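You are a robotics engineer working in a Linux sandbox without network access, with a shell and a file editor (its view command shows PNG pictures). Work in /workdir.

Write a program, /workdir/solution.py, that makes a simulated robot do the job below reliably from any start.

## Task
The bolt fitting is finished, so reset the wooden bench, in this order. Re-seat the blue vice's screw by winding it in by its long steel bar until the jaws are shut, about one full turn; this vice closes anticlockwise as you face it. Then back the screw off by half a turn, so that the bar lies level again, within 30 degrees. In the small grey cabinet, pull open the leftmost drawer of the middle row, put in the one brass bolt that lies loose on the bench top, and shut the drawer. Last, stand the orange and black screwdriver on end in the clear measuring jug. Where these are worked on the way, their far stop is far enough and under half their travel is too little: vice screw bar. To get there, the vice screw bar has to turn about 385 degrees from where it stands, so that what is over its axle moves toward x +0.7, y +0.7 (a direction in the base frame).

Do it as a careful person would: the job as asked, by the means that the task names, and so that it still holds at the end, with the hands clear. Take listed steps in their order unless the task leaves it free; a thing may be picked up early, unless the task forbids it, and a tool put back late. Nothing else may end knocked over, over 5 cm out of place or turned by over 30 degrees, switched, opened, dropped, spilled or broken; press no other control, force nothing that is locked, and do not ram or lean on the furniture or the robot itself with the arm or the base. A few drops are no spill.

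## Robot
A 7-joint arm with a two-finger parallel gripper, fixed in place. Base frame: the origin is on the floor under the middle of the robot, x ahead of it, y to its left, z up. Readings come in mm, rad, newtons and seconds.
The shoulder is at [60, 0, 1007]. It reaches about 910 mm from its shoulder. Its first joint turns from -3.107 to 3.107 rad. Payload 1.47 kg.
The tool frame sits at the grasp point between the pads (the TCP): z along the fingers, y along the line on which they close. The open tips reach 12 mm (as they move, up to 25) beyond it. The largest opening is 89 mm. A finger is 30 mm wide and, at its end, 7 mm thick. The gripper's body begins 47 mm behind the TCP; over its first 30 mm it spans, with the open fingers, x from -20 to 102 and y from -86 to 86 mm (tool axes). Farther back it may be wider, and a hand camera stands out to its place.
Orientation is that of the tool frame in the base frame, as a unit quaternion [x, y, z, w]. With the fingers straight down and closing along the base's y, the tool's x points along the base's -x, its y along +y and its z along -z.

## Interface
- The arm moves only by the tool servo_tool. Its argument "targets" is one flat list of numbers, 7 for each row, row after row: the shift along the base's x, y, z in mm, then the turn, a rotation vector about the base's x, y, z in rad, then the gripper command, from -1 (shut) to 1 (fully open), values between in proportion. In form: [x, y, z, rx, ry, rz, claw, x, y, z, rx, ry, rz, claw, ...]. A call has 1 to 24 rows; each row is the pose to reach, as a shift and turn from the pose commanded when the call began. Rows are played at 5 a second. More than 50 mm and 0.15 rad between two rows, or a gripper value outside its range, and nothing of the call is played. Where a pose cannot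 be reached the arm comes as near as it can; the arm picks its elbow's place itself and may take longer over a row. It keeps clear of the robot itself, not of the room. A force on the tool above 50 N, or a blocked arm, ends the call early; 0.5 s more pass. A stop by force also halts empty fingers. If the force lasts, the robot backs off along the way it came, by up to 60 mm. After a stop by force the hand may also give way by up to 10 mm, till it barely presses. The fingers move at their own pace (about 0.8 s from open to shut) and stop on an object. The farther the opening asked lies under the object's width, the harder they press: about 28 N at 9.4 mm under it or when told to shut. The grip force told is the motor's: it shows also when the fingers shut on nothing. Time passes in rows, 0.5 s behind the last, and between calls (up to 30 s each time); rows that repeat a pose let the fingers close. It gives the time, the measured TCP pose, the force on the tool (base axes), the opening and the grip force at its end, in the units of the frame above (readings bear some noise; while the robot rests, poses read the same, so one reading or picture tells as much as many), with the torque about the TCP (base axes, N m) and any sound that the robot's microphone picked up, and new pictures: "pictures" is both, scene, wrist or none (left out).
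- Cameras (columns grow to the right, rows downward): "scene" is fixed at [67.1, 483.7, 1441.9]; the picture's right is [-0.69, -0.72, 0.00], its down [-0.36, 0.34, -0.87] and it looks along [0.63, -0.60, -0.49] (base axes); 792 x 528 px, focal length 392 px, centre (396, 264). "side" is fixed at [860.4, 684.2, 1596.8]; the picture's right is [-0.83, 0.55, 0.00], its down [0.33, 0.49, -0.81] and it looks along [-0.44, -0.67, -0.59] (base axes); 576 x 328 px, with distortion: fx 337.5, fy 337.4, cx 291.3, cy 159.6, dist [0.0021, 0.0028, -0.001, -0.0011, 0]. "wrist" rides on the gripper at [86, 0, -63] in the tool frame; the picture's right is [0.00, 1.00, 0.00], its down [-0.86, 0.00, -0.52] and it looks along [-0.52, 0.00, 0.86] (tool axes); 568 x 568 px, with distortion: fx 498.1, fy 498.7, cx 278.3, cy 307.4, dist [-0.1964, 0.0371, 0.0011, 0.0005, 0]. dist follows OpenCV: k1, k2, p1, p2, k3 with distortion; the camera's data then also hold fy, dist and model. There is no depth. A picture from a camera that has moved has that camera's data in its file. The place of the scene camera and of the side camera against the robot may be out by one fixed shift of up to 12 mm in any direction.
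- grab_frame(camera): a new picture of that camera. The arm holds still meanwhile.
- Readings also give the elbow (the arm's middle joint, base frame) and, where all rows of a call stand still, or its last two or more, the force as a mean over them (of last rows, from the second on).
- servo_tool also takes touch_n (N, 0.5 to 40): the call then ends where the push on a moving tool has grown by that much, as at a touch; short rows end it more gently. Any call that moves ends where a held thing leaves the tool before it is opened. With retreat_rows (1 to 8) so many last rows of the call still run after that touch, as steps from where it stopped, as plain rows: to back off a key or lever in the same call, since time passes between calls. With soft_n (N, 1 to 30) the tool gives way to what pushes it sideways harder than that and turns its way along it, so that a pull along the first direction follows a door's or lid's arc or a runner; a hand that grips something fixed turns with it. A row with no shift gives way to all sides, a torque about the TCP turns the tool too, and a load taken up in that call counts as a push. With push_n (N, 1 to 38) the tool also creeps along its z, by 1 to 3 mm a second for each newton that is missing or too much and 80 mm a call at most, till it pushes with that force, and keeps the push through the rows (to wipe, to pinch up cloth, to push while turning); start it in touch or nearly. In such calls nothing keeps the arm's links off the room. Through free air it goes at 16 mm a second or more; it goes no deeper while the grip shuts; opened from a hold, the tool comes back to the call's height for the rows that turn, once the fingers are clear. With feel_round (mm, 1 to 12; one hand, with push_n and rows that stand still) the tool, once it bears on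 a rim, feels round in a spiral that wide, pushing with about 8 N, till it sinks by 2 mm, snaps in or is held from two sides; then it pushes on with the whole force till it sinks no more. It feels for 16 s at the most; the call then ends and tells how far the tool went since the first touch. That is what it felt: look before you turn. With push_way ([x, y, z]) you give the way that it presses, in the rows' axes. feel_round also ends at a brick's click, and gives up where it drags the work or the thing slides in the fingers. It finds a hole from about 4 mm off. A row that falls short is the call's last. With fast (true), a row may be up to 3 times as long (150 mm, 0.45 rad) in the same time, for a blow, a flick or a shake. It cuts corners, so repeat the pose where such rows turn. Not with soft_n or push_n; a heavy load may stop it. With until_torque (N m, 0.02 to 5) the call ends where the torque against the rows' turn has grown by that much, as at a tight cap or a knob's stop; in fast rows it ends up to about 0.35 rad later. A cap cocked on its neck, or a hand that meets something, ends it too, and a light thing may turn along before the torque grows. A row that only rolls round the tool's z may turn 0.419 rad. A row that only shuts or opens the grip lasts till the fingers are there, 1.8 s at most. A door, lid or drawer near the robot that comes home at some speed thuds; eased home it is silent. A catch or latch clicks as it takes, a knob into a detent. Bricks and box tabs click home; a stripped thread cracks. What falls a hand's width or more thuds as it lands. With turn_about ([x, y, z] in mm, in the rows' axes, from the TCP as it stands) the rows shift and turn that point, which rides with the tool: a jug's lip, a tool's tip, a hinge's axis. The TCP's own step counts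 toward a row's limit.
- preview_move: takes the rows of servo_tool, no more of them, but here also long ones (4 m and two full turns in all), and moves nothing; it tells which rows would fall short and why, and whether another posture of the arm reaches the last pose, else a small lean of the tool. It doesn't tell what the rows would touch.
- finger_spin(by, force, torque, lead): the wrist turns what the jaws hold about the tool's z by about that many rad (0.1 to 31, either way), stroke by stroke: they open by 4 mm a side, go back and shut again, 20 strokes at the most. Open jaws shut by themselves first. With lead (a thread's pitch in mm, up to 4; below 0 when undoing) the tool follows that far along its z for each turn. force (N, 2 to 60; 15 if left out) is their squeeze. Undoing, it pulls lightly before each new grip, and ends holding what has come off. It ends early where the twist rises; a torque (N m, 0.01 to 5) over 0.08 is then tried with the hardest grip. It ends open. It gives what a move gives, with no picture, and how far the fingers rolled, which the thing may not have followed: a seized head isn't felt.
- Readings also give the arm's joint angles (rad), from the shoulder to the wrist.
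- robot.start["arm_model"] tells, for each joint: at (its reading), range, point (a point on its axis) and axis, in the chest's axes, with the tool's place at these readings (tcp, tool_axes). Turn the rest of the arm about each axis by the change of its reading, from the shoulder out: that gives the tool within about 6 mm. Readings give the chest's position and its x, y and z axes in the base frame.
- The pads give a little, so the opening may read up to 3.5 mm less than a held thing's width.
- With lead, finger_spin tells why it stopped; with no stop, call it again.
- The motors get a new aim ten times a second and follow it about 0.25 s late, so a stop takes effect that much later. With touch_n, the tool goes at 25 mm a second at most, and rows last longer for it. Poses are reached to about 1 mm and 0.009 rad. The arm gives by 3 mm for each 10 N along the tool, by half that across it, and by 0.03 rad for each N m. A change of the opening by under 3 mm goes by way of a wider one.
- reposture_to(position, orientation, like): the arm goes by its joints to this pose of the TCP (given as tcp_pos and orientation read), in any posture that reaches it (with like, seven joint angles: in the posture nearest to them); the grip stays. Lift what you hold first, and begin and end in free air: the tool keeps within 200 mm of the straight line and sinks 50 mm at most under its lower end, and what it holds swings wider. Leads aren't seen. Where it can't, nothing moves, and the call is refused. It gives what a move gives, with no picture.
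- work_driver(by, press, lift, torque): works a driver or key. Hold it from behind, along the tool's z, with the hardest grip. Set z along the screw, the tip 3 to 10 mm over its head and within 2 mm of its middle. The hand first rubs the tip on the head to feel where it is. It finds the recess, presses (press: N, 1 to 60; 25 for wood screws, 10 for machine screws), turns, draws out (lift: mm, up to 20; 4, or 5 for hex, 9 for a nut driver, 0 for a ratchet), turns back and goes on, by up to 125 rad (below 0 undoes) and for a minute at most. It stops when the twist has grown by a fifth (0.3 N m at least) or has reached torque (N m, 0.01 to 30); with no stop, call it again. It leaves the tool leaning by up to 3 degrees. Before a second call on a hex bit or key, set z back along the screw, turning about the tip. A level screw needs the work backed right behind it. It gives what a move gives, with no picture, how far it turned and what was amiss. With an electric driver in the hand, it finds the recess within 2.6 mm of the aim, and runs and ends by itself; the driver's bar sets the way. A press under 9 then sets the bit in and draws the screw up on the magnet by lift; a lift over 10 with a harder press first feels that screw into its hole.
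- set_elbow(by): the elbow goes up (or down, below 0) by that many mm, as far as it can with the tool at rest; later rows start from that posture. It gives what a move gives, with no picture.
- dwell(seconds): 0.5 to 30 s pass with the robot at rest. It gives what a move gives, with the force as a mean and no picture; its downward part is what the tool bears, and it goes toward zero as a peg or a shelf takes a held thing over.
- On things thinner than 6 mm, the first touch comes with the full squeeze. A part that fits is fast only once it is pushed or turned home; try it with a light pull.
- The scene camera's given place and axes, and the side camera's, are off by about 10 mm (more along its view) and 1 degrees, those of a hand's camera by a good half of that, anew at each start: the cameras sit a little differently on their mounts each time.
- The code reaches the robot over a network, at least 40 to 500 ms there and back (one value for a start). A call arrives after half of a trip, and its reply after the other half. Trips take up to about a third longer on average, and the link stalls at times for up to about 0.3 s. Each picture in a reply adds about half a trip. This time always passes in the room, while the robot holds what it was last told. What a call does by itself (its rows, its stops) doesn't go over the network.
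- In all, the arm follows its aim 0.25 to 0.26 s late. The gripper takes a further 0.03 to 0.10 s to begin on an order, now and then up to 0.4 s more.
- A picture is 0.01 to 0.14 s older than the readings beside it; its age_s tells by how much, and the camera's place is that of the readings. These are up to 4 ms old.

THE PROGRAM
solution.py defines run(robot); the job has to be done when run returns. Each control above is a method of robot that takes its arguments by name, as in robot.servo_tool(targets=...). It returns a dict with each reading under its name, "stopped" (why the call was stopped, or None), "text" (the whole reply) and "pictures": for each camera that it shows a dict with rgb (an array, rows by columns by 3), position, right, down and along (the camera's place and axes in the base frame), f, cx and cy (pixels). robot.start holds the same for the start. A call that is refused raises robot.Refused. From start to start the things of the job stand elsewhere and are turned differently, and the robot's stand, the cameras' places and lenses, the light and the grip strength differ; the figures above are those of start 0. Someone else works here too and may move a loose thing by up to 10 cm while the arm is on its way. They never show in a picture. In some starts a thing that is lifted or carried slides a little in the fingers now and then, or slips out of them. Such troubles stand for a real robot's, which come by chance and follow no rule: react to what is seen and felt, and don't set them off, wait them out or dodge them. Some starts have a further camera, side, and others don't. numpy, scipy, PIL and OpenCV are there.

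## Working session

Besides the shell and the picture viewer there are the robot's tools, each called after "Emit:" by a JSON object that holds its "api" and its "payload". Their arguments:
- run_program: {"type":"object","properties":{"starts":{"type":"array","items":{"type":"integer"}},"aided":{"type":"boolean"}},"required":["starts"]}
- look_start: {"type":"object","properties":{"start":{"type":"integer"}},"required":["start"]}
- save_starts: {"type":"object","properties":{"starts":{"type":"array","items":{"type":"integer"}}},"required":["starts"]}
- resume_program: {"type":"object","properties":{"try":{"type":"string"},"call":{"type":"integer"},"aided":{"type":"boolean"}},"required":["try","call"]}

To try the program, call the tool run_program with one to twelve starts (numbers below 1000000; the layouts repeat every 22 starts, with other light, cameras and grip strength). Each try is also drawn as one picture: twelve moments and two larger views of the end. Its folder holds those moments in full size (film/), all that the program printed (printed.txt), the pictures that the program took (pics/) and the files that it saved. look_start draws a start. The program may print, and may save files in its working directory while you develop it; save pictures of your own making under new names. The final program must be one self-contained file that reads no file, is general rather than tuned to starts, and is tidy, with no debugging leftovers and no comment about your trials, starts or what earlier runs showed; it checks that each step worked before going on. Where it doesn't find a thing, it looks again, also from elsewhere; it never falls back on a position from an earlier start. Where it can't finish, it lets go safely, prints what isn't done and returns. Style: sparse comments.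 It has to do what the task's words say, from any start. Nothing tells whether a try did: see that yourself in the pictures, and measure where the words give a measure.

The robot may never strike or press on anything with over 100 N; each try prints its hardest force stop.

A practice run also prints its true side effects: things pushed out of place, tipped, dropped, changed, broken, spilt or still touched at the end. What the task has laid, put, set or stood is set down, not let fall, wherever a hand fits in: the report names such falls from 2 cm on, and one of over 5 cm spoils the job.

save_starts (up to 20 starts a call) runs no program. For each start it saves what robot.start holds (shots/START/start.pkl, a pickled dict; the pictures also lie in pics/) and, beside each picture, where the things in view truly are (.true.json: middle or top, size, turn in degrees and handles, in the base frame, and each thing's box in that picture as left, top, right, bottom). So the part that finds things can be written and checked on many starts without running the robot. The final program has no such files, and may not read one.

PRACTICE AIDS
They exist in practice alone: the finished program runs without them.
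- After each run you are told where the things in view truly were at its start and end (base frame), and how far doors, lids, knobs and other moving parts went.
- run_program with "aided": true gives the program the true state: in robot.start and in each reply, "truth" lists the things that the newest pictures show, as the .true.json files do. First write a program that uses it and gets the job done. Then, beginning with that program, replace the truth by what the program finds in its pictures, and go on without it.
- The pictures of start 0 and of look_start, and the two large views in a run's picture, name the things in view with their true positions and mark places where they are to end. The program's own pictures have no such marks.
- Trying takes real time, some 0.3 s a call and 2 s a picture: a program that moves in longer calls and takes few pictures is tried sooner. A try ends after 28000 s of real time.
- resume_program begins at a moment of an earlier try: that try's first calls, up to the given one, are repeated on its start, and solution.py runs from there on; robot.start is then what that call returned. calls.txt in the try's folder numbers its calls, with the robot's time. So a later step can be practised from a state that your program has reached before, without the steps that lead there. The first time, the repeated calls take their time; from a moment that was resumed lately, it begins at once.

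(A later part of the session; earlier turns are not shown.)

```bash
cd /workdir && sed -n 260,500p src/f_job.py
```

```text
    def __init__(self, arm, scene, drawer):
        super().__init__(arm, scene)
        self.drawer, self.cabinet = drawer, scene.cabinet

    def pinches(self, bolt, skew, pitch, offset, opening, widths, cost):
        """The fingers' lowest corners come down beside the bolt, offset from its middle; a negative pitch raises the camera."""
        for flip in (0, 180):
            along = heading(bolt.yaw + np.radians(flip + skew))
            rot = turn(np.cross(UP, along), pitch) @ axes_from(-UP, along)
            down = bolt.origin + np.sign(pitch) * (along * offset - rot[:, 0] * 15) - rot[:, 2] * tip_reach(opening)
            yield Option([(down - rot[:, 2] * 90, rot), (down, rot)], cost, hand_spheres(opening), opening=opening, widths=widths)

    def grips(self, bolt):
        for skew, pitch in product((0, 18, -18), (0, 7, -7, 13, -13)):
            yield from self.pinches(bolt, skew, pitch, 4, 26 + abs(skew) / 3, (3, 12), abs(skew) / 12 + abs(pitch) / 10)

    def holds(self, bolt):
        """Slanting in along the bolt, or else lightly from end to end."""
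        for skew, pitch, offset in product((0, 15, -15, 30, -30), (0, 22, -22, -35, -45, -55, -62), (3, 12)):
            cost = (abs(skew) + offset + abs(pitch)) / 25
            yield from self.pinches(bolt, skew, pitch, offset, 20 + abs(skew) / 4, (3, 12), cost)
        for pitch in (0, 12, -12, 20, -20, 27, -27):
            yield from self.pinches(bolt, 90, pitch, 0, 66.0, (46, 55), 2.5 + abs(pitch) / 8)

    def descend(self, option, pos, rot):
        """The fingertips feel for the bench and shut just over it."""
        arm = self.arm
        if arm.line(pos - rot[:, 2] * 10, rot, touch_n=4):
            arm.line(pos - UP * 8, step=3, touch_n=3)
        note("bench", arm.pos[2] - pos[2], arm.force)
        if not arm.stopped or abs(arm.pos[2] - pos[2]) > 5:
            return False
        arm.shift(UP * 0.5 - rot[:, 2] * (tip_reach(option.widths[0] + 3) - tip_reach(option.opening)))
        return True

    def places(self, spare):
        """Down into the drawer, with so much room to its front wall."""
        cabinet, load, hand = self.cabinet, self.arm.load, self.arm.hand
        spot = cabinet.at((load[:, 0] + load[:, 3]).max() + spare - self.drawer.out, DRAWER_Y, DRAWER_FLOOR)
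        for yaw, pitch in product((0, 8, -8, 16, -16), (0, 7, 14)):
            rot = turn(UP, yaw) @ turn(cabinet.y, -pitch) @ axes_from(-UP, -cabinet.x)
            poses = [(spot + UP * height - rot[:, 2] * tip_reach(6), rot) for height in (125, 25)]
            yield Option(poses, abs(yaw) / 12 + pitch / 12, hand)

    def lay_in_drawer(self):
        arm = self.arm
        for spare in (13, 24, 6):
            above, down = arm.reach(self.places(spare), "the open drawer", margin=3, without=("drawer",)).poses
            if arm.line(down[0] + UP * 15, step=20, touch_n=4):
                arm.line(down[0] - UP * 25, step=4, touch_n=3)
            height = self.cabinet.local(arm.tip)[2] - DRAWER_FLOOR
            note("over floor", height, arm.force)
            if height < 45:
                arm.shift(UP * 1.5)
                arm.grip(13.0)
                arm.load = ()
            arm.line(*above)
            if not arm.held:
                return
        raise Trouble("the fingers don't get down into the drawer")

    def brass_in_drawer(self):
        """How many square millimetres of brass show on the drawer's floor."""
        cabinet, out = self.cabinet, self.drawer.out
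        self.arm.grip(MAX_OPENING)
        views = self.scene.look_at(cabinet.at(-out / 2, DRAWER_Y, DRAWER_FLOOR), cabinet.yaw, 75, 330)
        floor = cabinet.at(grid(np.arange(4 - out, 20), DRAWER_Y + np.arange(-41, 42), [DRAWER_FLOOR + 4]))
        return float((seen_mean(views, brass, floor) > 0).sum()) if views else np.nan

    def stow(self):
        before = self.brass_in_drawer()
        for _ in range(5):
            try:
                self.pick()
                self.lay_in_drawer()
            except Slipped:
                self.lost()
            after = self.brass_in_drawer()
            note("brass", before, after)
            if after > before + 80:
                return
        raise Trouble("the bolt doesn't show in the drawer")


class DriverWork(Fetching):
    name, shape, spine, opening = "screwdriver", DRIVER, DRIVER_SPINE, 58.0
    TIP_OFFSET, LEAN = 25.0, 8.5

    def pinch(self, driver, at, tilt, lean, camera, opening, widths, cost):
        rot = turn(driver.y, -tilt) @ turn(driver.x, lean) @ axes_from(-UP, -camera * driver.x)
        tips = np.vstack([corners((-15, -w / 2 - 7, tip_reach(w)), (15, w / 2 + 7, tip_reach(w))) for w in (opening, widths[0])])
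        down = driver.at(at, 0, DRIVER_AXIS) + rot[:, 2] * (2.5 - DRIVER_AXIS - (tips @ rot[2]).min()) / rot[2, 2]
        return Option([(down - rot[:, 2] * 100, rot), (down, rot)], cost, hand_spheres(opening), opening=opening, widths=widths)

    def grips(self, driver):
        """The fingers take the handle's end and slant toward the tip, the camera behind them."""
        for tilt, at, lean, opening in product((12, 20, 5, 28), (-72, -64, -78), (0, 9, -9), (58.0, 48.0)):
            cost = abs(tilt - 12) / 12 + abs(at + 72) / 10 + abs(lean) / 8 + (58 - opening) / 12
            yield self.pinch(driver, at, tilt, lean, 1, opening, (26, 37), cost)

    def holds(self, driver):
        """By the shaft."""
        for at, tilt, lean, camera in product((30, 55, 78), (0, 18, -18, 32, -32), (0, 14, -14, 26, -26), (1, -1)):
            yield self.pinch(driver, at, tilt, lean, camera, 24.0, (2.5, 10), at / 60 + abs(tilt) / 20 + abs(lean) / 12)

    def descend(self, option, pos, rot):
        return self.arm.line(pos, rot, step=20, touch_n=4) or self.arm.pos[2] - pos[2] < 3

    def upright(self, tip, lean, facing):
        """The tool's pose for the tip at this point and the shaft leaning by this vector, in degrees."""
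        pos, rot = self.grip
        axes = axes_from(-heading(facing), -UP)
        axes = Rotation.from_rotvec(np.radians(np.cross(UP, lean))).as_matrix() @ axes
        return tip + axes @ (pos - [DRIVER_TIP, 0, DRIVER_AXIS]), axes @ rot

    def insertions(self, jug):
        """Each begins with the handle slanting ahead, so that the camera looks down past it at the jug."""
        spot, level = jug.at(-self.TIP_OFFSET, 0, JUG_FLOOR), UP * (JUG_HEIGHT + 22)
        hands = {wider: hand_spheres(self.arm.width + wider, self.arm.load) for wider in (26, 12)}
        for aside, (back, first), slant, wider in product((0, 15, -15, 30, -30, 45, -45, 65, -65),
                                                          ((255, 42), (200, 52), (120, 10)), (0, 15), hands):
            facing = bearing(jug.origin - self.scene.axis) + np.radians(aside)
            ahead = heading(facing)
            poses = [self.upright(jug.origin + level - ahead * back, ahead * first, facing),
                     self.upright(jug.origin + level - ahead * slant * 1.5, ahead * slant, facing),
                     self.upright(spot + UP * 12, ahead * 0, facing), self.upright(spot + UP * 4, -jug.x * 3, facing)]
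            cost = abs(aside) / 40 + slant / 15 + (255 - back) / 80 + (26 - wider) / 14
            yield Option(poses, cost, hands[wider], facing=facing, spot=spot, wider=wider)

    def insert(self, option, jug, trusted):
        """Lowers the tip to the jug's floor, leans the handle into the spout and lets go; or else comes out again."""
        arm = self.arm
        start, entry, low = option.poses[:3]
        if arm.line(*entry, touch_n=3) and arm.line(*low, step=15, touch_n=2):
            arm.shift(-UP * 35, step=3, touch_n=2)
        height = arm.pos[2] - low[0][2] + 12
        note("floor", height, arm.force, arm.stopped)
        if arm.stopped and -20 < height < 24 and (trusted or self.within(jug)):
            arm.line(*self.upright(option.spot + UP * (height + 0.5), -jug.x * self.LEAN, option.facing), swing=0.04)
            arm.grip(arm.width + option.wider)
            arm.load = ()
            arm.shift(-arm.rot[:, 2] * 60 + UP * 10, step=15)
            return True
        if arm.pos[2] < entry[0][2] - 5:
            arm.line(*entry, step=15)
        arm.line(*start)
        return False

    def within(self, jug):
        contrast = outline_contrast(self.scene.snap(), jug)
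        note("within", round(contrast, 2))
        return contrast > 0.45

    def stand_in_jug(self):
        arm, scene, trusted = self.arm, self.scene, False
        for _ in range(6):
            jug = scene.loose["jug"]
            wall = Cone(jug.origin, JUG_FOOT, JUG_RIM, JUG_HEIGHT, hollow=True)
            option = arm.reach(self.insertions(jug), "the jug", margin=4, without=("jug", "spout"), extra=[wall])
            seen = scene.recheck("jug", scene.snap())
            there = trusted if seen is None else np.linalg.norm(seen.origin - jug.origin) < 8
            if there and self.insert(option, jug, trusted):
                scene.loose["jug"] = jug
                return
            trusted = np.linalg.norm(scene.locate("jug")[0].origin - jug.origin) < 8
        raise Trouble("the screwdriver doesn't go into the jug")

    def stands(self):
        scene, jug, views = self.scene, self.scene.loose["jug"], []
        self.arm.room.things["standing"] = Cone(jug.origin + UP * 130, 65, 100, 85)
        for aside, pitch in ((-20, 45), (25, 30), (0, 60)):
            views += scene.look_at(jug.at(0, 0, 150), bearing(jug.origin - scene.axis) + np.radians(aside), pitch, 400)
            butt = butt_over(views, jug) if len(views) > 1 else None
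            if butt is not None:
                note("stands", jug.local(butt))
                return True
        return False

    def stand(self):
        for _ in range(6):
            self.arm.room.things.pop("standing", None)
            self.scene.locate("jug")
            try:
                self.pick()
                self.stand_in_jug()
            except Slipped:
                self.lost()
            if self.stands():
                return
        raise Trouble("the screwdriver doesn't show standing in the jug")


# ---------------------------------------------------------------- the job

class Job:
    STEPS = ["winding the vice shut", "backing its screw off", "opening the drawer", "putting the bolt in",
             "shutting the drawer", "standing the screwdriver in the jug"]

    def __init__(self, robot):
        self.arm = Arm(robot, Room())
        self.scene = Scene(self.arm)
        self.done, self.fetching = 0, []

    def work(self):
        arm, scene = self.arm, self.scene
        scene.survey()
        vice, drawer = ViceWork(arm, scene), DrawerWork(arm, scene)
        bolt, driver = self.fetching = BoltWork(arm, scene, drawer), DriverWork(arm, scene)
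        for step in (vice.wind_in, vice.back_off, drawer.open, bolt.stow, drawer.shut, driver.stand):
            step()
            self.done += 1

    def let_go(self):
        """Puts back what is carried and takes the hand away."""
        arm, carried = self.arm, [work for work in self.fetching if work.grip is not None]
        if arm.held and carried:
            carried[-1].put_back()
        elif arm.held:
            arm.grip(arm.width + 15)
        if self.scene.bench is not None:
            self.scene.look_at(self.scene.bench.at(150, (self.scene.low + self.scene.high)[1] / 2, 0), self.scene.bench.yaw, 70, 520)


def run(robot):
    job = Job(robot)
    try:
        job.work()
        print("Done: the bench is reset.")
    except (Trouble, robot.Refused) as error:
        print("Stopped: %s. Not done: %s." % (error, "; ".join(Job.STEPS[job.done:])))
        with suppress(Trouble, robot.Refused):
            job.let_go()
```

```bash
cd /workdir && cat src/d_things.py
```

```text
# ---------------------------------------------------------------- finding things

def ramp(x, view):
    return np.clip(x, -1, 1) * view.valid


def coolness(view):
    return -view.feature(tone)[..., :2].sum(axis=-1)


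def blue(view):
    return ramp((view.feature(coolness) - 0.75) / 0.15, view)


def slate(view):
    cool, light = view.feature(coolness), view.feature(tone)[..., 2]
    return ramp(np.minimum(np.minimum(cool - 0.3, 0.62 - cool) / 0.05, (light + 0.8) / 0.1), view)


def grey(view):
    cool = view.feature(coolness)
    return ramp(np.minimum(cool - 0.06, 0.75 - cool) / 0.1, view)


def brass(view):
    red, yellow = view.feature(tone)[..., 0], view.feature(tone)[..., 1]
    return ramp((yellow - 0.8 * np.maximum(red, 0) - 0.14) / 0.12, view)


def orange(view):
    red, yellow, light = np.moveaxis(view.feature(tone), -1, 0)
    return ramp(np.minimum(np.minimum(red - 0.13, yellow + 0.02) / 0.08, (light + 0.9) / 0.15), view)


def black(view):
    return ramp(np.minimum((-0.35 - view.feature(tone)[..., 2]) / 0.2, (view.feature(coolness) - 0.1) / 0.08), view)


def steel(view):
    """Thin things that are darker and greyer than what is round them."""
    mark = view.feature(coolness) - 0.5 * view.feature(tone)[..., 2]
    return ramp((mark - cv2.GaussianBlur(mark, (0, 0), 8) - 0.03) / 0.08, view)


def on_wood(view):
    cool, light = cv2.blur(view.feature(coolness), (3, 3)), view.feature(tone)[..., 2]
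    return view.valid * cv2.erode(np.uint8((cool < 0.25) & (cool > -0.13) & (light > -0.75)), np.ones((5, 5)))


def haze(view):
    """Wood seen through clear plastic is a little greyer than the wood round it."""
    cool, wood = np.minimum(view.feature(coolness), 0.13), view.feature(on_wood)
    around = cv2.GaussianBlur(cool * wood, (0, 0), 14) / (cv2.GaussianBlur(wood, (0, 0), 14) + 1e-3)
    return np.clip((cool - 0.7 * around - 0.012) / 0.025, -1, 1) * wood


def visible(view):
    return view.valid


def rod(x0, r0, x1, r1, z):
    return np.vstack([CIRCLE[::2, ::-1] * r + (x, 0, z) for x, r in ((x0, r0), (x1, r1))])


class Shape:
    """A thing's look: for each colour feature, convex solids in the thing's own frame with their paint."""

    def __init__(self, *layers):
        self.layers = layers
        self.middle = np.vstack([points for _, solids in layers for points, _ in solids]).mean(axis=0)

    def score(self, views, place, make=None):
        return sum(cover(view, view.feature(make or own), [(place.at(points), paint) for points, paint in solids])
                   for view in views for own, solids in self.layers)

    def placed(self, x, y, yaw, top):
        return Place(np.array([x, y, top]) - Place([0, 0, 0], yaw).at(self.middle * [1, 1, 0]), yaw)

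    def fit(self, views, place, step, precision=0.03):
        """The best place near this one, and how well the colours agree there, from -1 to 1."""
        x, score = climb(lambda x: self.score(views, self.placed(*x, place.origin[2])),
                         [*place.at(self.middle)[:2], place.yaw], [step, step, step / 100], precision)
        place = self.placed(*x, place.origin[2])
        return place, score / max(self.score(views, place, visible), 100.0)

    def find(self, views, top, yaws, possible):
        """Looks round the largest patches of the shape's colour that lie at possible spots."""
        patches = []
        for view in views:
            mask = np.uint8(cv2.blur(view.feature(self.layers[0][0]), (25, 25)) > -0.4) & (view.valid > 0)
            mask &= cv2.dilate(np.uint8(cv2.blur(view.feature(self.layers[0][0]), (5, 5)) > 0.5), np.ones((15, 15)))
            _, _, stats, centres = cv2.connectedComponentsWithStats(mask)
            for area, spot in zip(stats[1:, 4], view.on_level(centres[1:], top + self.middle[2])):
                if area > 600 and view.depth(spot) < 1200 and possible(spot):
                    patches.append((area * view.depth(spot) ** 2, spot))
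        spots = [spot for _, spot in sorted(patches, key=lambda p: -p[0])[:5]]
        if not spots:
            return None
        trials = [max((self.placed(*spot[:2], yaw, top) for spot in spots), key=lambda place: self.score(views, place))
                  for yaw in yaws]
        fits = [self.fit(views, place, 30, 0.15) for place in trials]
        best = max(fits, key=lambda fit: self.score(views, fit[0]))[0]
        place, share = self.fit(views, best, 6, 0.05)
        return place if share > 0.5 and possible(place.at(self.middle)) else None


VICE = Shape((blue, [(corners((x0, -y, z0), (x1, y, z1)), paint) for x0, x1, y, z0, z1, paint in (
    (4, 47, 35, 32, 90, 1), (32, 90, 70, 100, 125, 1), (59, 182, 82, 3, 13, 1), (67, 176, 38, 6, 70, 1),
    (66, 101, 43, 6, 120, 1), (50, 72, 75, 125, 127, 0))]))
SCREW_HEIGHT, BAR_X, BAR_HALF, SCREW_PITCH, BENCH_EDGE = 46.0, -16.0, 82.0, 6.0, 58.0

CABINET_SIZE = (0, -197.5, 3), (156, 197.5, 301)
CABINET = Shape((slate, [(corners(*CABINET_SIZE), 1)]))
DRAWER_Y, DRAWER_FLOOR, DRAWER_TOP, TAB_HEIGHT, TAB_WIDTH = 145.5, 109.0, 192.0, 154.0, 56.0

BOLT = Shape((brass, [(rod(-24.5, 3.3, 24.5, 3.3, 4), 1)]))
DRIVER_AXIS, DRIVER_TIP = 15.0, 101.0
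BUTT, GRIP, COLLAR, SHAFT = (rod(*part, DRIVER_AXIS) for part in (
    (-102, 11, -88, 16), (-86, 16.5, -27, 13), (-25, 13, -1, 12), (8, 3, DRIVER_TIP, 3)))
DRIVER = Shape((orange, [(BUTT, 1), (GRIP, 0), (COLLAR, 1)]), (black, [(BUTT, 0), (GRIP, 1), (COLLAR, 0)]),
               (steel, [(GRIP, 0), (COLLAR, 0), (SHAFT, 1)]))
DRIVER_SPINE = np.array([(x, 0, DRIVER_AXIS, r) for x, r in (
    (-88, 16), (-70, 17), (-50, 16), (-30, 14), (-12, 13), (12, 4), (34, 4), (56, 4), (78, 4), (97, 4))], float)

JUG_FOOT, JUG_RIM, JUG_HEIGHT, JUG_FLOOR = 48.5, 60.0, 145.0, 5.0


def jug_body(grown=0.0):
    return np.vstack([CIRCLE * (JUG_FOOT + grown), CIRCLE * (JUG_RIM + grown) + UP * JUG_HEIGHT])


JUG_SPOUT, JUG_HANDLE = [(-60, 0, 138)], [(72, 0, 132)] + [(92, 0, z) for z in range(35, 130, 15)]
JUG_BODY = Shape((haze, [(jug_body(), 1)]))
JUG = Shape((haze, [(jug_body(), 1), (corners((58, -11, 126), (92, 11, 142)), 1),
                    (corners((88, -11, 28), (102, 11, 130)), 1),
                    (np.array([(-72, 0, 145), (-45, -38, 145), (-45, 38, 145), (-58, 0, 112)]), 1)]))


def bar_angle(views, vice):
    """Degrees by which the bar's left end stands above level, and how clearly the views show it."""
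    angles, radii = np.radians(np.arange(-90, 90, 1.5)), np.r_[-76:-21:3, 22:77:3]
    along = np.cos(angles)[:, None] * vice.y + np.sin(angles)[:, None] * UP
    best = np.zeros(len(angles))
    for depth, side in product((BAR_X, BAR_X + 3, BAR_X + 6), (-2, 0, 2)):
        line = vice.at(depth, side, SCREW_HEIGHT) + radii[:, None] * along[:, None]
        contrasts = []
        for view in views:
            across = unit(np.cross(along[:, None], line - view.eye))
            t = [view.sample(view.feature(tone), line + across * d) * [3, 3, 1] for d in (-7, -2.5, 2.5, 7)]
            edges = np.minimum(np.linalg.norm(t[0] - t[1], axis=-1), np.linalg.norm(t[2] - t[3], axis=-1))
            greys = np.minimum(*(view.sample(view.feature(grey), line + across * d) for d in (-2, 2)))
            contrasts.append(np.nan_to_num(np.minimum(edges, 0.3) * np.maximum(greys, 0)).mean(axis=1))
        best = np.maximum(best, np.mean(contrasts, axis=0))
    peak = np.argmax(cv2.blur(np.tile(best, 3)[None], (3, 1))[0, len(best):2 * len(best)])
    others = np.abs(wrap(angles - angles[peak], np.pi)) > 0.25
    return np.degrees(angles[peak]), best[peak] / max(best[others].max(), 0.02)


class Area:
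    """A patch of the bench top, as a grid in the bench's frame."""
    STEP = 2.0

    def __init__(self, bench, low, high):
        self.bench = bench
        self.points = bench.at(grid(*(np.arange(a, b, self.STEP) for a, b in zip(low, high)), [0])[:, :, 0])

    def layer(self, views, make, z, *unseen):
        return np.float32(seen_mean(views, make, self.points + UP * z, *unseen))

    def probe(self, layer, cells, yaws, xs, ys):
        """The layer's mean over a pattern of points, for the pattern laid at each cell with each yaw."""
        pattern = grid(xs, ys, [0]).reshape(-1, 3) / self.STEP
        steps = np.rint([Place([0, 0, 0], yaw).at(pattern)[:, :2] for yaw in yaws]).astype(int)
        margin = np.abs(steps).max()
        padded = np.pad(layer, margin)
        return padded.ravel()[((cells + margin) @ [padded.shape[1], 1])[:, None, None] + steps @ [padded.shape[1], 1]].mean(-1)

    def best(self, scores, cells, yaws):
        n, k = np.unravel_index(np.argmax(scores), scores.shape)
        return Place(self.points[tuple(cells[n])], self.bench.yaw + yaws[k]), scores[n, k]


def find_bolt(views, area):
    layer = (area.layer(views, brass, 4, 2 if len(views) > 2 else 1, -0.5) + 1) / 2
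    cells, yaws = np.argwhere(layer > 0.3), np.radians(np.arange(0, 180, 7.5))
    if not len(cells):
        return None
    scores = area.probe(layer, cells, yaws, np.linspace(-21, 21, 8), [0]) \
        - area.probe(layer, cells, yaws, np.linspace(-20, 20, 3), [-14, -10, 10, 14]) * 2 \
        - area.probe(layer, cells, yaws, [-40, -34, 34, 40], [0])
    place, score = area.best(scores, cells, yaws)
    find_bolt.debug = round(score, 2)
    if score < 0.45:
        return None
    place, share = BOLT.fit(views, place, 2, 0.1)
    find_bolt.debug = round(score, 2), round(share, 2)
    return place if share > 0 else None


def find_driver(views, area):
    oranges, blacks, steels = (np.maximum(area.layer(views, make, DRIVER_AXIS), 0) for make in (orange, black, steel))
    cells, yaws = np.argwhere(oranges[::2, ::2] > 0.3) * 2, np.radians(np.arange(0, 360, 6))
    if not len(cells):
        return None
    collar, butt, grip, shaft, beside = (area.probe(layer, cells, yaws, xs, ys) for layer, xs, ys in (
        (oranges, (-7, 0, 7), (-7, 7)), (oranges, (-86, -80), (-8, 8)), (blacks, (-65, -45, -25), (-8, 8)),
        (steels, range(22, 110, 12), [0]), (oranges, (-80, -40, 0), (-30, 30))))
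    place, score = area.best(np.cbrt(collar * butt * grip) * (1 + 0.5 * shaft) - beside, cells, yaws)
    if score < 0.3:
        return None
    starts = Place(place.at(13, 0, 0), place.yaw), Place(place.at(-90, 0, 0), place.yaw + np.pi)
    place, share = max((DRIVER.fit(views, start, 4, 0.05) for start in starts), key=lambda f: DRIVER.score(views, f[0]))
    find_driver.debug = round(score, 2), round(share, 2)
    return place if share > 0.35 else None


def find_jug(views, area):
    """The jug's foot, turned toward its handle."""
    ticks = np.arange(-80, 81, area.STEP)
    r, scores, fits = np.hypot(ticks[:, None], ticks), 0, []
    for z in (10, 70, 130):
        radius = np.interp(z, (0, JUG_HEIGHT), (JUG_FOOT, JUG_RIM))
        disc, band = r < radius, (r > radius) & (r < radius + 20)
        scores += cv2.filter2D(area.layer(views, haze, z), -1, disc / disc.sum() - 0.7 * band / band.sum(),
                               borderType=cv2.BORDER_CONSTANT)
    for _ in range(4):
        foot = area.points[np.unravel_index(np.argmax(scores), scores.shape)]
        scores[np.linalg.norm(area.points - foot, axis=-1) < 50] = -9
        foot = JUG_BODY.fit(views, Place(foot, 0), 10, 0.15)[0].origin
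        place = max((Place(foot, yaw) for yaw in np.radians(np.arange(0, 360, 15))), key=lambda p: JUG.score(views, p))
        place = JUG.fit(views, place, 4, 0.1)[0]
        fits.append((outline_contrast(views, place), place))
        if fits[-1][0] > 1.2:
            break
    find_jug.debug = [round(f[0], 2) for f in fits]
    contrast, place = max(fits, key=lambda fit: fit[0])
    return place if contrast > 0.85 else None


def handle_ways(views, jug):
    """Every way in which the jug's handle may point, for all that the views show."""
    places = [Place(jug.origin, jug.yaw + d) for d in np.radians(np.arange(0, 360, 20))]
    scores = np.array([JUG.score(views, place) for place in places])
    return [place for place, score in zip(places, scores) if score >= (scores.max() + np.median(scores)) / 2]


def outline_contrast(views, jug):
    """How much hazier it is just inside the jug's outline than just outside it, from -2 to 2."""
    def sums(make):
        return np.diff([sum(cover(v, v.feature(make), [(jug.at(jug_body(grown)), 1)]) for v in views)
                        for grown in (-9, -1, 1, 9)])[::2]

    inside, outside = sums(haze) / np.maximum(sums(on_wood), 0.5 * sums(visible) + 1500)
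    return inside - outside


def butt_over(views, jug):
    """Where the screwdriver's orange end shows over the jug's rim, or None."""
    ticks = np.arange(-100, 101, 5)
    points = jug.at(grid(ticks, ticks, np.arange(JUG_HEIGHT, JUG_HEIGHT + 70, 5))).reshape(-1, 3)
    votes = seen_mean(views, orange, points[:, None] + np.vstack([np.eye(3), -np.eye(3)]) * 9, 2, -1).mean(axis=1)
    return points[votes > votes.max() - 0.1].mean(axis=0) if votes.max() > 0.5 else None


def gloom(view):
    cool = cv2.blur(view.feature(coolness), (5, 5))
    dark = np.minimum((-0.4 - view.feature(tone)[..., 2]) / 0.15, np.minimum(0.65 - cool, cool - 0.12) / 0.08)
    return ramp(cv2.morphologyEx(dark, cv2.MORPH_OPEN, np.ones((9, 9))), view)


def gloom_spread(view):
    return cv2.blur(view.feature(gloom), (51, 51))


def find_lamp(views, bench, low, high):
    """Points on the shade of a dark lamp over the bench, if there is one."""
    def shade(x, heights=(-40, 25, 65)):
        axes = axes_from(UP + np.r_[np.clip(x[3:], -0.6, 0.6), 0], bench.x)
        return x[:3] + np.vstack([CIRCLE * np.interp(h, (-40, 25, 65), (67, 33, 27)) + UP * h for h in heights]) @ axes.T

    def score(x, make=gloom):
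        return sum(cover(view, view.feature(make), [(shade(x), 1)]) for view in views)

    points = bench.at(grid(*(np.arange(a, b, 16.0) for a, b in zip(low, high)))).reshape(-1, 3)
    votes = np.array([view.sample(view.feature(gloom_spread), points) for view in views])
    votes = np.nansum(np.minimum(votes, 3 * votes), axis=0)
    x = np.r_[points[np.argmax(votes)], 0, 0]
    for step in (20, 8):
        x, best = climb(score, x, [step] * 3 + [step / 150] * 2, 0.1)
    return shade(x, np.linspace(-40, 80, 9)) if votes.max() > 1.2 and best > 0.3 * score(x, visible) else None
```

```bash
cd /workdir && cat src/c_camera.py; cat tools/env.py tools/n.sh tools/rb.sh
```

```text
# ---------------------------------------------------------------- pictures

class Mount:
    """What the pictures tell about the hand camera itself: its true seat, and how it renders the bench's wood."""

    def __init__(self):
        self.shift, self.twist = np.zeros(3), np.eye(3)
        self.wood = np.log([160.0, 130.0, 103.0])


class View:
    """An undistorted picture from the hand camera, with the hand and what it holds masked out."""
    SIZE, FOCAL = 640, 480.0
    MIDDLE = (SIZE - 1) / 2

    def __init__(self, picture, mount, pos, rot, parts):
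        self.mount, self.given_eye = mount, np.array(picture["position"], float)
        self.given_axes = np.column_stack([picture[k] for k in ("right", "down", "along")])
        lens = [[picture["f"], 0, picture["cx"]], [0, picture.get("fy", picture["f"]), picture["cy"]], [0, 0, 1]]
        ideal = [[self.FOCAL, 0, self.MIDDLE], [0, self.FOCAL, self.MIDDLE], [0, 0, 1]]
        maps = cv2.initUndistortRectifyMap(np.array(lens, float), np.array(picture.get("dist", np.zeros(5)), float), None,
                                           np.array(ideal), (self.SIZE, self.SIZE), cv2.CV_32FC1)
        rgb = np.ascontiguousarray(picture["rgb"], np.uint8)
        self.rgb = cv2.remap(rgb, *maps, cv2.INTER_CUBIC, borderMode=cv2.BORDER_REPLICATE)
        self.valid = cv2.erode(cv2.remap(np.ones(rgb.shape[:2], np.uint8), *maps, cv2.INTER_NEAREST), np.ones((5, 5)))
        for part in parts:
            centres = pos + part[:, :3] @ rot.T
            radii = self.FOCAL * (part[:, 3] + 7) / np.maximum(self.depth(centres), 45)
            outline = self.project(centres)[:, None] + radii[:, None, None] * CIRCLE[:, :2]
            cv2.fillConvexPoly(self.valid, cv2.convexHull(np.int32(outline).reshape(-1, 2)), 0)
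        self.made = {}

    def without(self, solids):
        other = copy(self)
        other.valid, other.made = self.valid.copy(), {tone: self.feature(tone)}
        for solid in solids:
            if (self.depth(solid) > 20).all():
                cv2.fillConvexPoly(other.valid, cv2.convexHull(np.int32(self.project(solid))), 0)
        return other

    @property
    def eye(self):
        return self.given_eye + self.given_axes @ self.mount.shift

    @property
    def axes(self):
        return self.given_axes @ self.mount.twist

    def depth(self, points):
        return (points - self.eye) @ self.axes[:, 2]

    def project(self, points):
        d = (points - self.eye) @ self.axes
        return np.clip(self.MIDDLE + self.FOCAL * d[..., :2] / np.maximum(d[..., 2:], 1.0), -2e4, 2e4)

    def sights(self, pixels):
        flat = (np.asarray(pixels, float) - self.MIDDLE) / self.FOCAL
        return unit(np.concatenate([flat, np.ones_like(flat[..., :1])], -1))

    def on_level(self, pixels, z):
        rays = self.sights(pixels) @ self.axes.T
        return self.eye + rays * (z - self.eye[2]) / np.minimum(rays[..., 2:], -1e-3)

    def feature(self, make):
        if make not in self.made:
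            self.made[make] = np.float32(make(self))
        return self.made[make]

    def sample(self, image, points):
        """The image at these points of the room; NaN where the picture doesn't show them."""
        pixels = np.float32(self.project(points)).reshape(-1, 2)
        rows = np.resize(pixels, (len(pixels) // 1000 + 1, 1000, 2))
        values, seen = (cv2.remap(i, rows, None, cv2.INTER_LINEAR) for i in (image, self.valid))
        values = np.float32(values).reshape(seen.size, *image.shape[2:])
        values[seen.ravel() == 0] = np.nan
        return values[:len(pixels)].reshape(points.shape[:-1] + image.shape[2:])


def keypoints(view):
    image = cv2.cvtColor(view.rgb, cv2.COLOR_RGB2GRAY)
    found, marks = cv2.SIFT_create(900, contrastThreshold=0.012).detectAndCompute(image, view.valid)
    if not found:
        return np.zeros((0, 130))
    return np.hstack([[k.pt for k in found], np.sqrt(marks / marks.sum(axis=1, keepdims=True))])


class Matches:
    """Points that two of the views share."""

    def __init__(self, views):
        sides = [], []
        for a, b in combinations(views, 2):
            ka, kb = a.feature(keypoints), b.feature(keypoints)
            if min(len(ka), len(kb)) < 2 or np.linalg.norm(a.eye - b.eye) < 60:
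                continue
            pairs = [(m.queryIdx, m.trainIdx) for m, n in cv2.BFMatcher().knnMatch(ka[:, 2:], kb[:, 2:], 2)
                     if m.distance < 0.8 * n.distance]
            for side, view, keys, index in zip(sides, (a, b), (ka, kb), zip(*pairs)):
                side += [(*view.given_eye, *view.given_axes.ravel(), *view.sights(p), *view.rgb[int(p[1]), int(p[0])])
                         for p in keys[list(index), :2]]
        if len(sides[0]) < 20:
            raise Trouble("the pictures have too little in common to measure with")
        self.sides, self.mount = np.array(sides), views[0].mount
        self.seat = np.r_[self.mount.shift, 500 * Rotation.from_matrix(self.mount.twist).as_rotvec()]

    def rays(self, seat):
        axes = self.sides[..., 3:12].reshape(2, -1, 3, 3)
        sights = self.sides[..., 12:15] @ Rotation.from_rotvec(seat[3:6] / 500).as_matrix().T
        return self.sides[..., :3] + axes @ seat[:3], np.einsum("snij,snj->sni", axes, sights)

    def meet(self, seat):
        """Where the pairs of rays meet, and by how many pixels they miss each other."""
        eye, ray = self.rays(seat)
        normal, span = np.cross(*ray), eye[1] - eye[0]
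        size = np.linalg.norm(normal, axis=-1) + 1e-9
        far = (np.cross(span, ray[::-1]) * normal).sum(-1) / size ** 2
        miss = View.FOCAL * (span * normal).sum(-1) / size / np.hypot(*far)
        return (eye + ray * far[..., None]).mean(axis=0), np.where((far > 150).all(axis=0), miss, 99.0)

    def bench_points(self, gate, spread):
        """The warm-coloured points near the robot, at the level where most of them lie."""
        points, miss = self.meet(self.seat)
        colour = np.log(self.sides[0, :, 15:] + 4)
        warm = (np.abs(miss) < gate) & (colour[:, 0] - colour[:, 2] > 0.15) & (points[:, 2] > 600)
        warm &= np.hypot(points[:, 0], points[:, 1]) < 1100
        if warm.sum() < 8:
            raise Trouble("the bench top isn't seen")
        z = points[warm, 2]
        level = z[np.argmax(np.exp(-((z[:, None] - z[::3]) / spread) ** 2).sum(axis=1))]
        return points[warm][np.abs(z - level) < 2 * spread]

    def calibrate(self):
        """Finds the camera's true seat and the bench's height."""
        def fit(errors, x, scales):
            for scale in scales:
                weights = 1 / np.sqrt(1 + (errors(x) / scale) ** 2) / np.sqrt(1 + (errors(x) / (3 * scale)) ** 2)
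                x = least_squares(lambda x: np.r_[errors(x) * weights / scale, 0.2 * x[:6]], x).x
            return x

        def apart_on_bench(x):
            eye, ray = self.rays(x)
            far = (x[6] - eye[..., 2]) / np.minimum(ray[..., 2], -0.05)
            spots = eye + ray * far[..., None]
            return (View.FOCAL * (spots[0] - spots[1])[:, :2] / np.hypot(*far)[:, None]).ravel()

        self.seat = fit(lambda x: self.meet(x)[1], self.seat, (6, 3, 2, 1, 0.6, 0.5))
        x = np.r_[self.seat, np.median(self.bench_points(2, 3)[:, 2])]
        x = fit(lambda x: np.r_[self.meet(x)[1], apart_on_bench(x)], x, (0.6, 0.6, 0.6))
        self.mount.shift, self.mount.twist = x[:3], Rotation.from_rotvec(x[3:6] / 500).as_matrix()
        return float(x[6])


def tone(view):
    """Redness, yellowness and lightness, as logarithms and against the bench's wood."""
    r, g, b = np.moveaxis(np.log(cv2.GaussianBlur(np.float32(view.rgb), (0, 0), 0.7) + 6) - view.mount.wood, -1, 0)
    return np.dstack([r - g, g - b, (r + g + b) / 3])


def corners(low, high):
    return np.array(list(product(*zip(low, high))), float)


def cover(view, image, solids):
    """The image's sum over what these convex solids cover; each is its corners and its paint, from 0 to 1."""
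    if not all(paint for _, paint in solids):
        solids = sorted(solids, key=lambda solid: -np.linalg.norm(solid[0].mean(axis=0) - view.eye))
    points = np.concatenate([points for points, _ in solids])
    if view.depth(points).min() < 40:
        return 0.0
    pixels = view.project(points)
    (x0, y0), (x1, y1) = np.clip([pixels.min(axis=0) - 2, pixels.max(axis=0) + 3], 0, View.SIZE).astype(int)
    if x0 == x1 or y0 == y1:
        return 0.0
    canvas, pixels = np.zeros((y1 - y0, x1 - x0), np.uint8), np.int32((pixels - [x0, y0]) * 16)
    for points, paint in solids:
        cv2.fillConvexPoly(canvas, cv2.convexHull(pixels[:len(points)]), 255 * paint, cv2.LINE_AA, 4)
        pixels = pixels[len(points):]
    return float(np.vdot(np.float32(canvas), image[y0:y1, x0:x1])) / 255


def climb(score, start, steps, precision=0.03):
    """The parameters near start that score best, and that score."""
    start, steps = np.array(start, float), np.array(steps, float)
    simplex = np.vstack([np.zeros(len(start)), np.eye(len(start))])
    best = minimize(lambda x: -score(start + x * steps), simplex[0], method="Nelder-Mead",
                    options=dict(initial_simplex=simplex, xatol=precision, fatol=np.inf, maxfev=120 * len(start)))
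    return start + best.x * steps, -best.fun


def seen_mean(views, make, points, least=1, otherwise=0.0):
    """A feature's mean over the views that show each point."""
    values = np.array([view.sample(view.feature(make), points) for view in views])
    count = np.isfinite(values).sum(axis=0)
    return np.where(count >= least, np.nansum(values, axis=0) / np.maximum(count, 1), otherwise)


def grid(xs, ys, zs):
    return np.stack(np.meshgrid(xs, ys, zs, indexing="ij"), -1).astype(float)
import sys; sys.path.insert(0,'/workdir/tools')
import glob, pickle, json, time
exec(''.join(open(f).read() for f in sorted(glob.glob('/workdir/src/*.py'))))
np.set_printoptions(precision=2,suppress=True,linewidth=170)
from mont import mont
def start_of(i): return pickle.load(open(f'/workdir/shots/{i}/start.pkl','rb'))
def truth(i):
    th={}
    for f in sorted(glob.glob(f'/workdir/shots/{i}/pics/*.true.json')):
        for t in json.load(open(f))['things']:
            if t['name']=='brass bolt' and t['centre'][2]>900: continue
            th[t['name']]=t
    return th
def bench_of(th):
    v=th['vice screw bar']; return Place([*v['pivot'][:2],840],bearing(v['axis']))
def jug_of(th):
    j=th['measuring jug']; return np.array([*j['centre'][:2],840.])-heading(np.radians(j['yaw']))*16
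STARTS=[23,26,6,10,14,39,20,19,33,9]
def load(s):
    f=sorted(glob.glob(f'/workdir/runs/01[12]_start{s}/data.pkl'))[-1]
    th,log,sp=pickle.load(open(f,'rb')); m=Mount(); V={}
    for tag,pic,p,R,w,tr in log: V.setdefault(tag,[]).append(View(pic,m,p,R,fingers(w)))
    return th,V,m
def bgr(v): return np.ascontiguousarray(v.rgb[...,::-1])
def loadc(s):
    th,V,m=load(s); m.shift,m.twist,z=pickle.load(open(f'/workdir/view/cal{s}.pkl','rb')); B=bench_of(th)
    P=B.at(np.stack(np.broadcast_arrays(np.arange(80,420,10.)[:,None],np.arange(-600,-100,10.)[None],0.),-1))
    m.wood=np.log(np.nanmedian(np.array([v.sample(np.float32(v.rgb),P) for v in V['ring2']]).reshape(-1,3),axis=0)+6)
    return th,V,m,B
def rec(run):
    R=pickle.load(open(glob.glob(f'/workdir/runs/*{run}/rec.pkl')[-1],'rb')); m=Mount(); m.__dict__.update(R['mount']); V=[]
    for p,pos,rot,parts in R['log']:
        p['rgb']=cv2.imdecode(p['rgb'],1); V.append(View(p,m,pos,rot,parts)); V[-1].pos=pos; V[-1].rot=rot
    return R,V,m
def note(*a): pass
class FakeRobot:
    class Refused(Exception): pass
    def __init__(s,i): s.start=start_of(i)
def fake(i):
    th=truth(i); B=bench_of(th); arm=Arm(FakeRobot(i),Room()); sc=Scene(arm); sc.vice=B; sc.cabinet=Place(B.at(432,-520,0),B.yaw); sc.furnish()
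    ax=axes_from(UP+B.x*.37,B.x); sh=B.at(401,-81,369)+np.vstack([CIRCLE*np.interp(h,(-40,25,65),(67,33,27))+UP*h for h in np.linspace(-40,80,9)])@ax.T
    arm.room.things['lamp']=Cloud(np.vstack([sh+B.x*d for d in range(0,300,15)]),6)
    yaw=np.radians(th['measuring jug']['yaw']); J=Place(jug_of(th)+heading(yaw)*1.5,yaw); sc.remember('jug',J,[J])
    if 'cross screwdriver' in th:
        sd=th['cross screwdriver']; c=np.array(sd['centre'],float); sc.remember('screwdriver',Place([*c[:2],840],bearing(c-sd['handles'][0])))
    sc.remember('bolt',Place(B.at(197,-219,0),B.yaw)); arm.q=np.array([bearing(B.at(200,-200,0)),0,0,1.8,0,1,0.])
    return arm,sc,B
def scene_of(run,start,n=13):
    R,V,m=rec(run); arm=Arm(FakeRobot(start),Room()); sc=Scene(arm); sc.mount=m; sc.vice,sc.cabinet=Place(*R['vice']),Place(*R['cabinet']); sc.furnish()
    shade=find_lamp(V[:n],sc.bench,(140,sc.low[1],250),(*sc.high,500))
    if shade is not None: arm.room.things['lamp']=Cloud(np.vstack([shade+sc.bench.x*d for d in range(0,300,15)]),6)
    sc.overview=sc.screened(V[:n])
    for name in sc.FINDERS: sc.note(name,sc.overview,sc.low,sc.high)
    arm.q=np.array([bearing(sc.bench.at(140,-200,0)),0,0,1.8,0,1,0.])
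    return arm,sc,V
def why(arm,o,without=()):
    out=[]
    for pos,rot in o.poses:
        c=pos+o.hand[:,:3]@rot.T
        g={n:(t.distance(c)-o.hand[:,3]) for n,t in arm.room.things.items() if n not in without}
        n=min(g,key=lambda n:g[n].min()); out+=[n,round(g[n].min()),o.hand[g[n].argmin(),:4].round()]
    return out
#!/bin/sh
# compact notes of a run
for r in "$@"; do echo "== $r"; cut -c1-${W:-130} /workdir/runs/$r/notes.txt | grep -v " pic " | grep -v "place to look from cost" | sed 's/np.float[0-9]*//g; s/stopped in row.*/STOP/'; cat /workdir/runs/$r/printed.txt; done
#!/bin/sh
# rb.sh run layout body
cd /workdir; cat src/*.py tools/dev.py tools/resume.py > solution.py; printf '_resumed("%s", %s, """%s""")\n' "$1" "$2" "$3" >> solution.py
```

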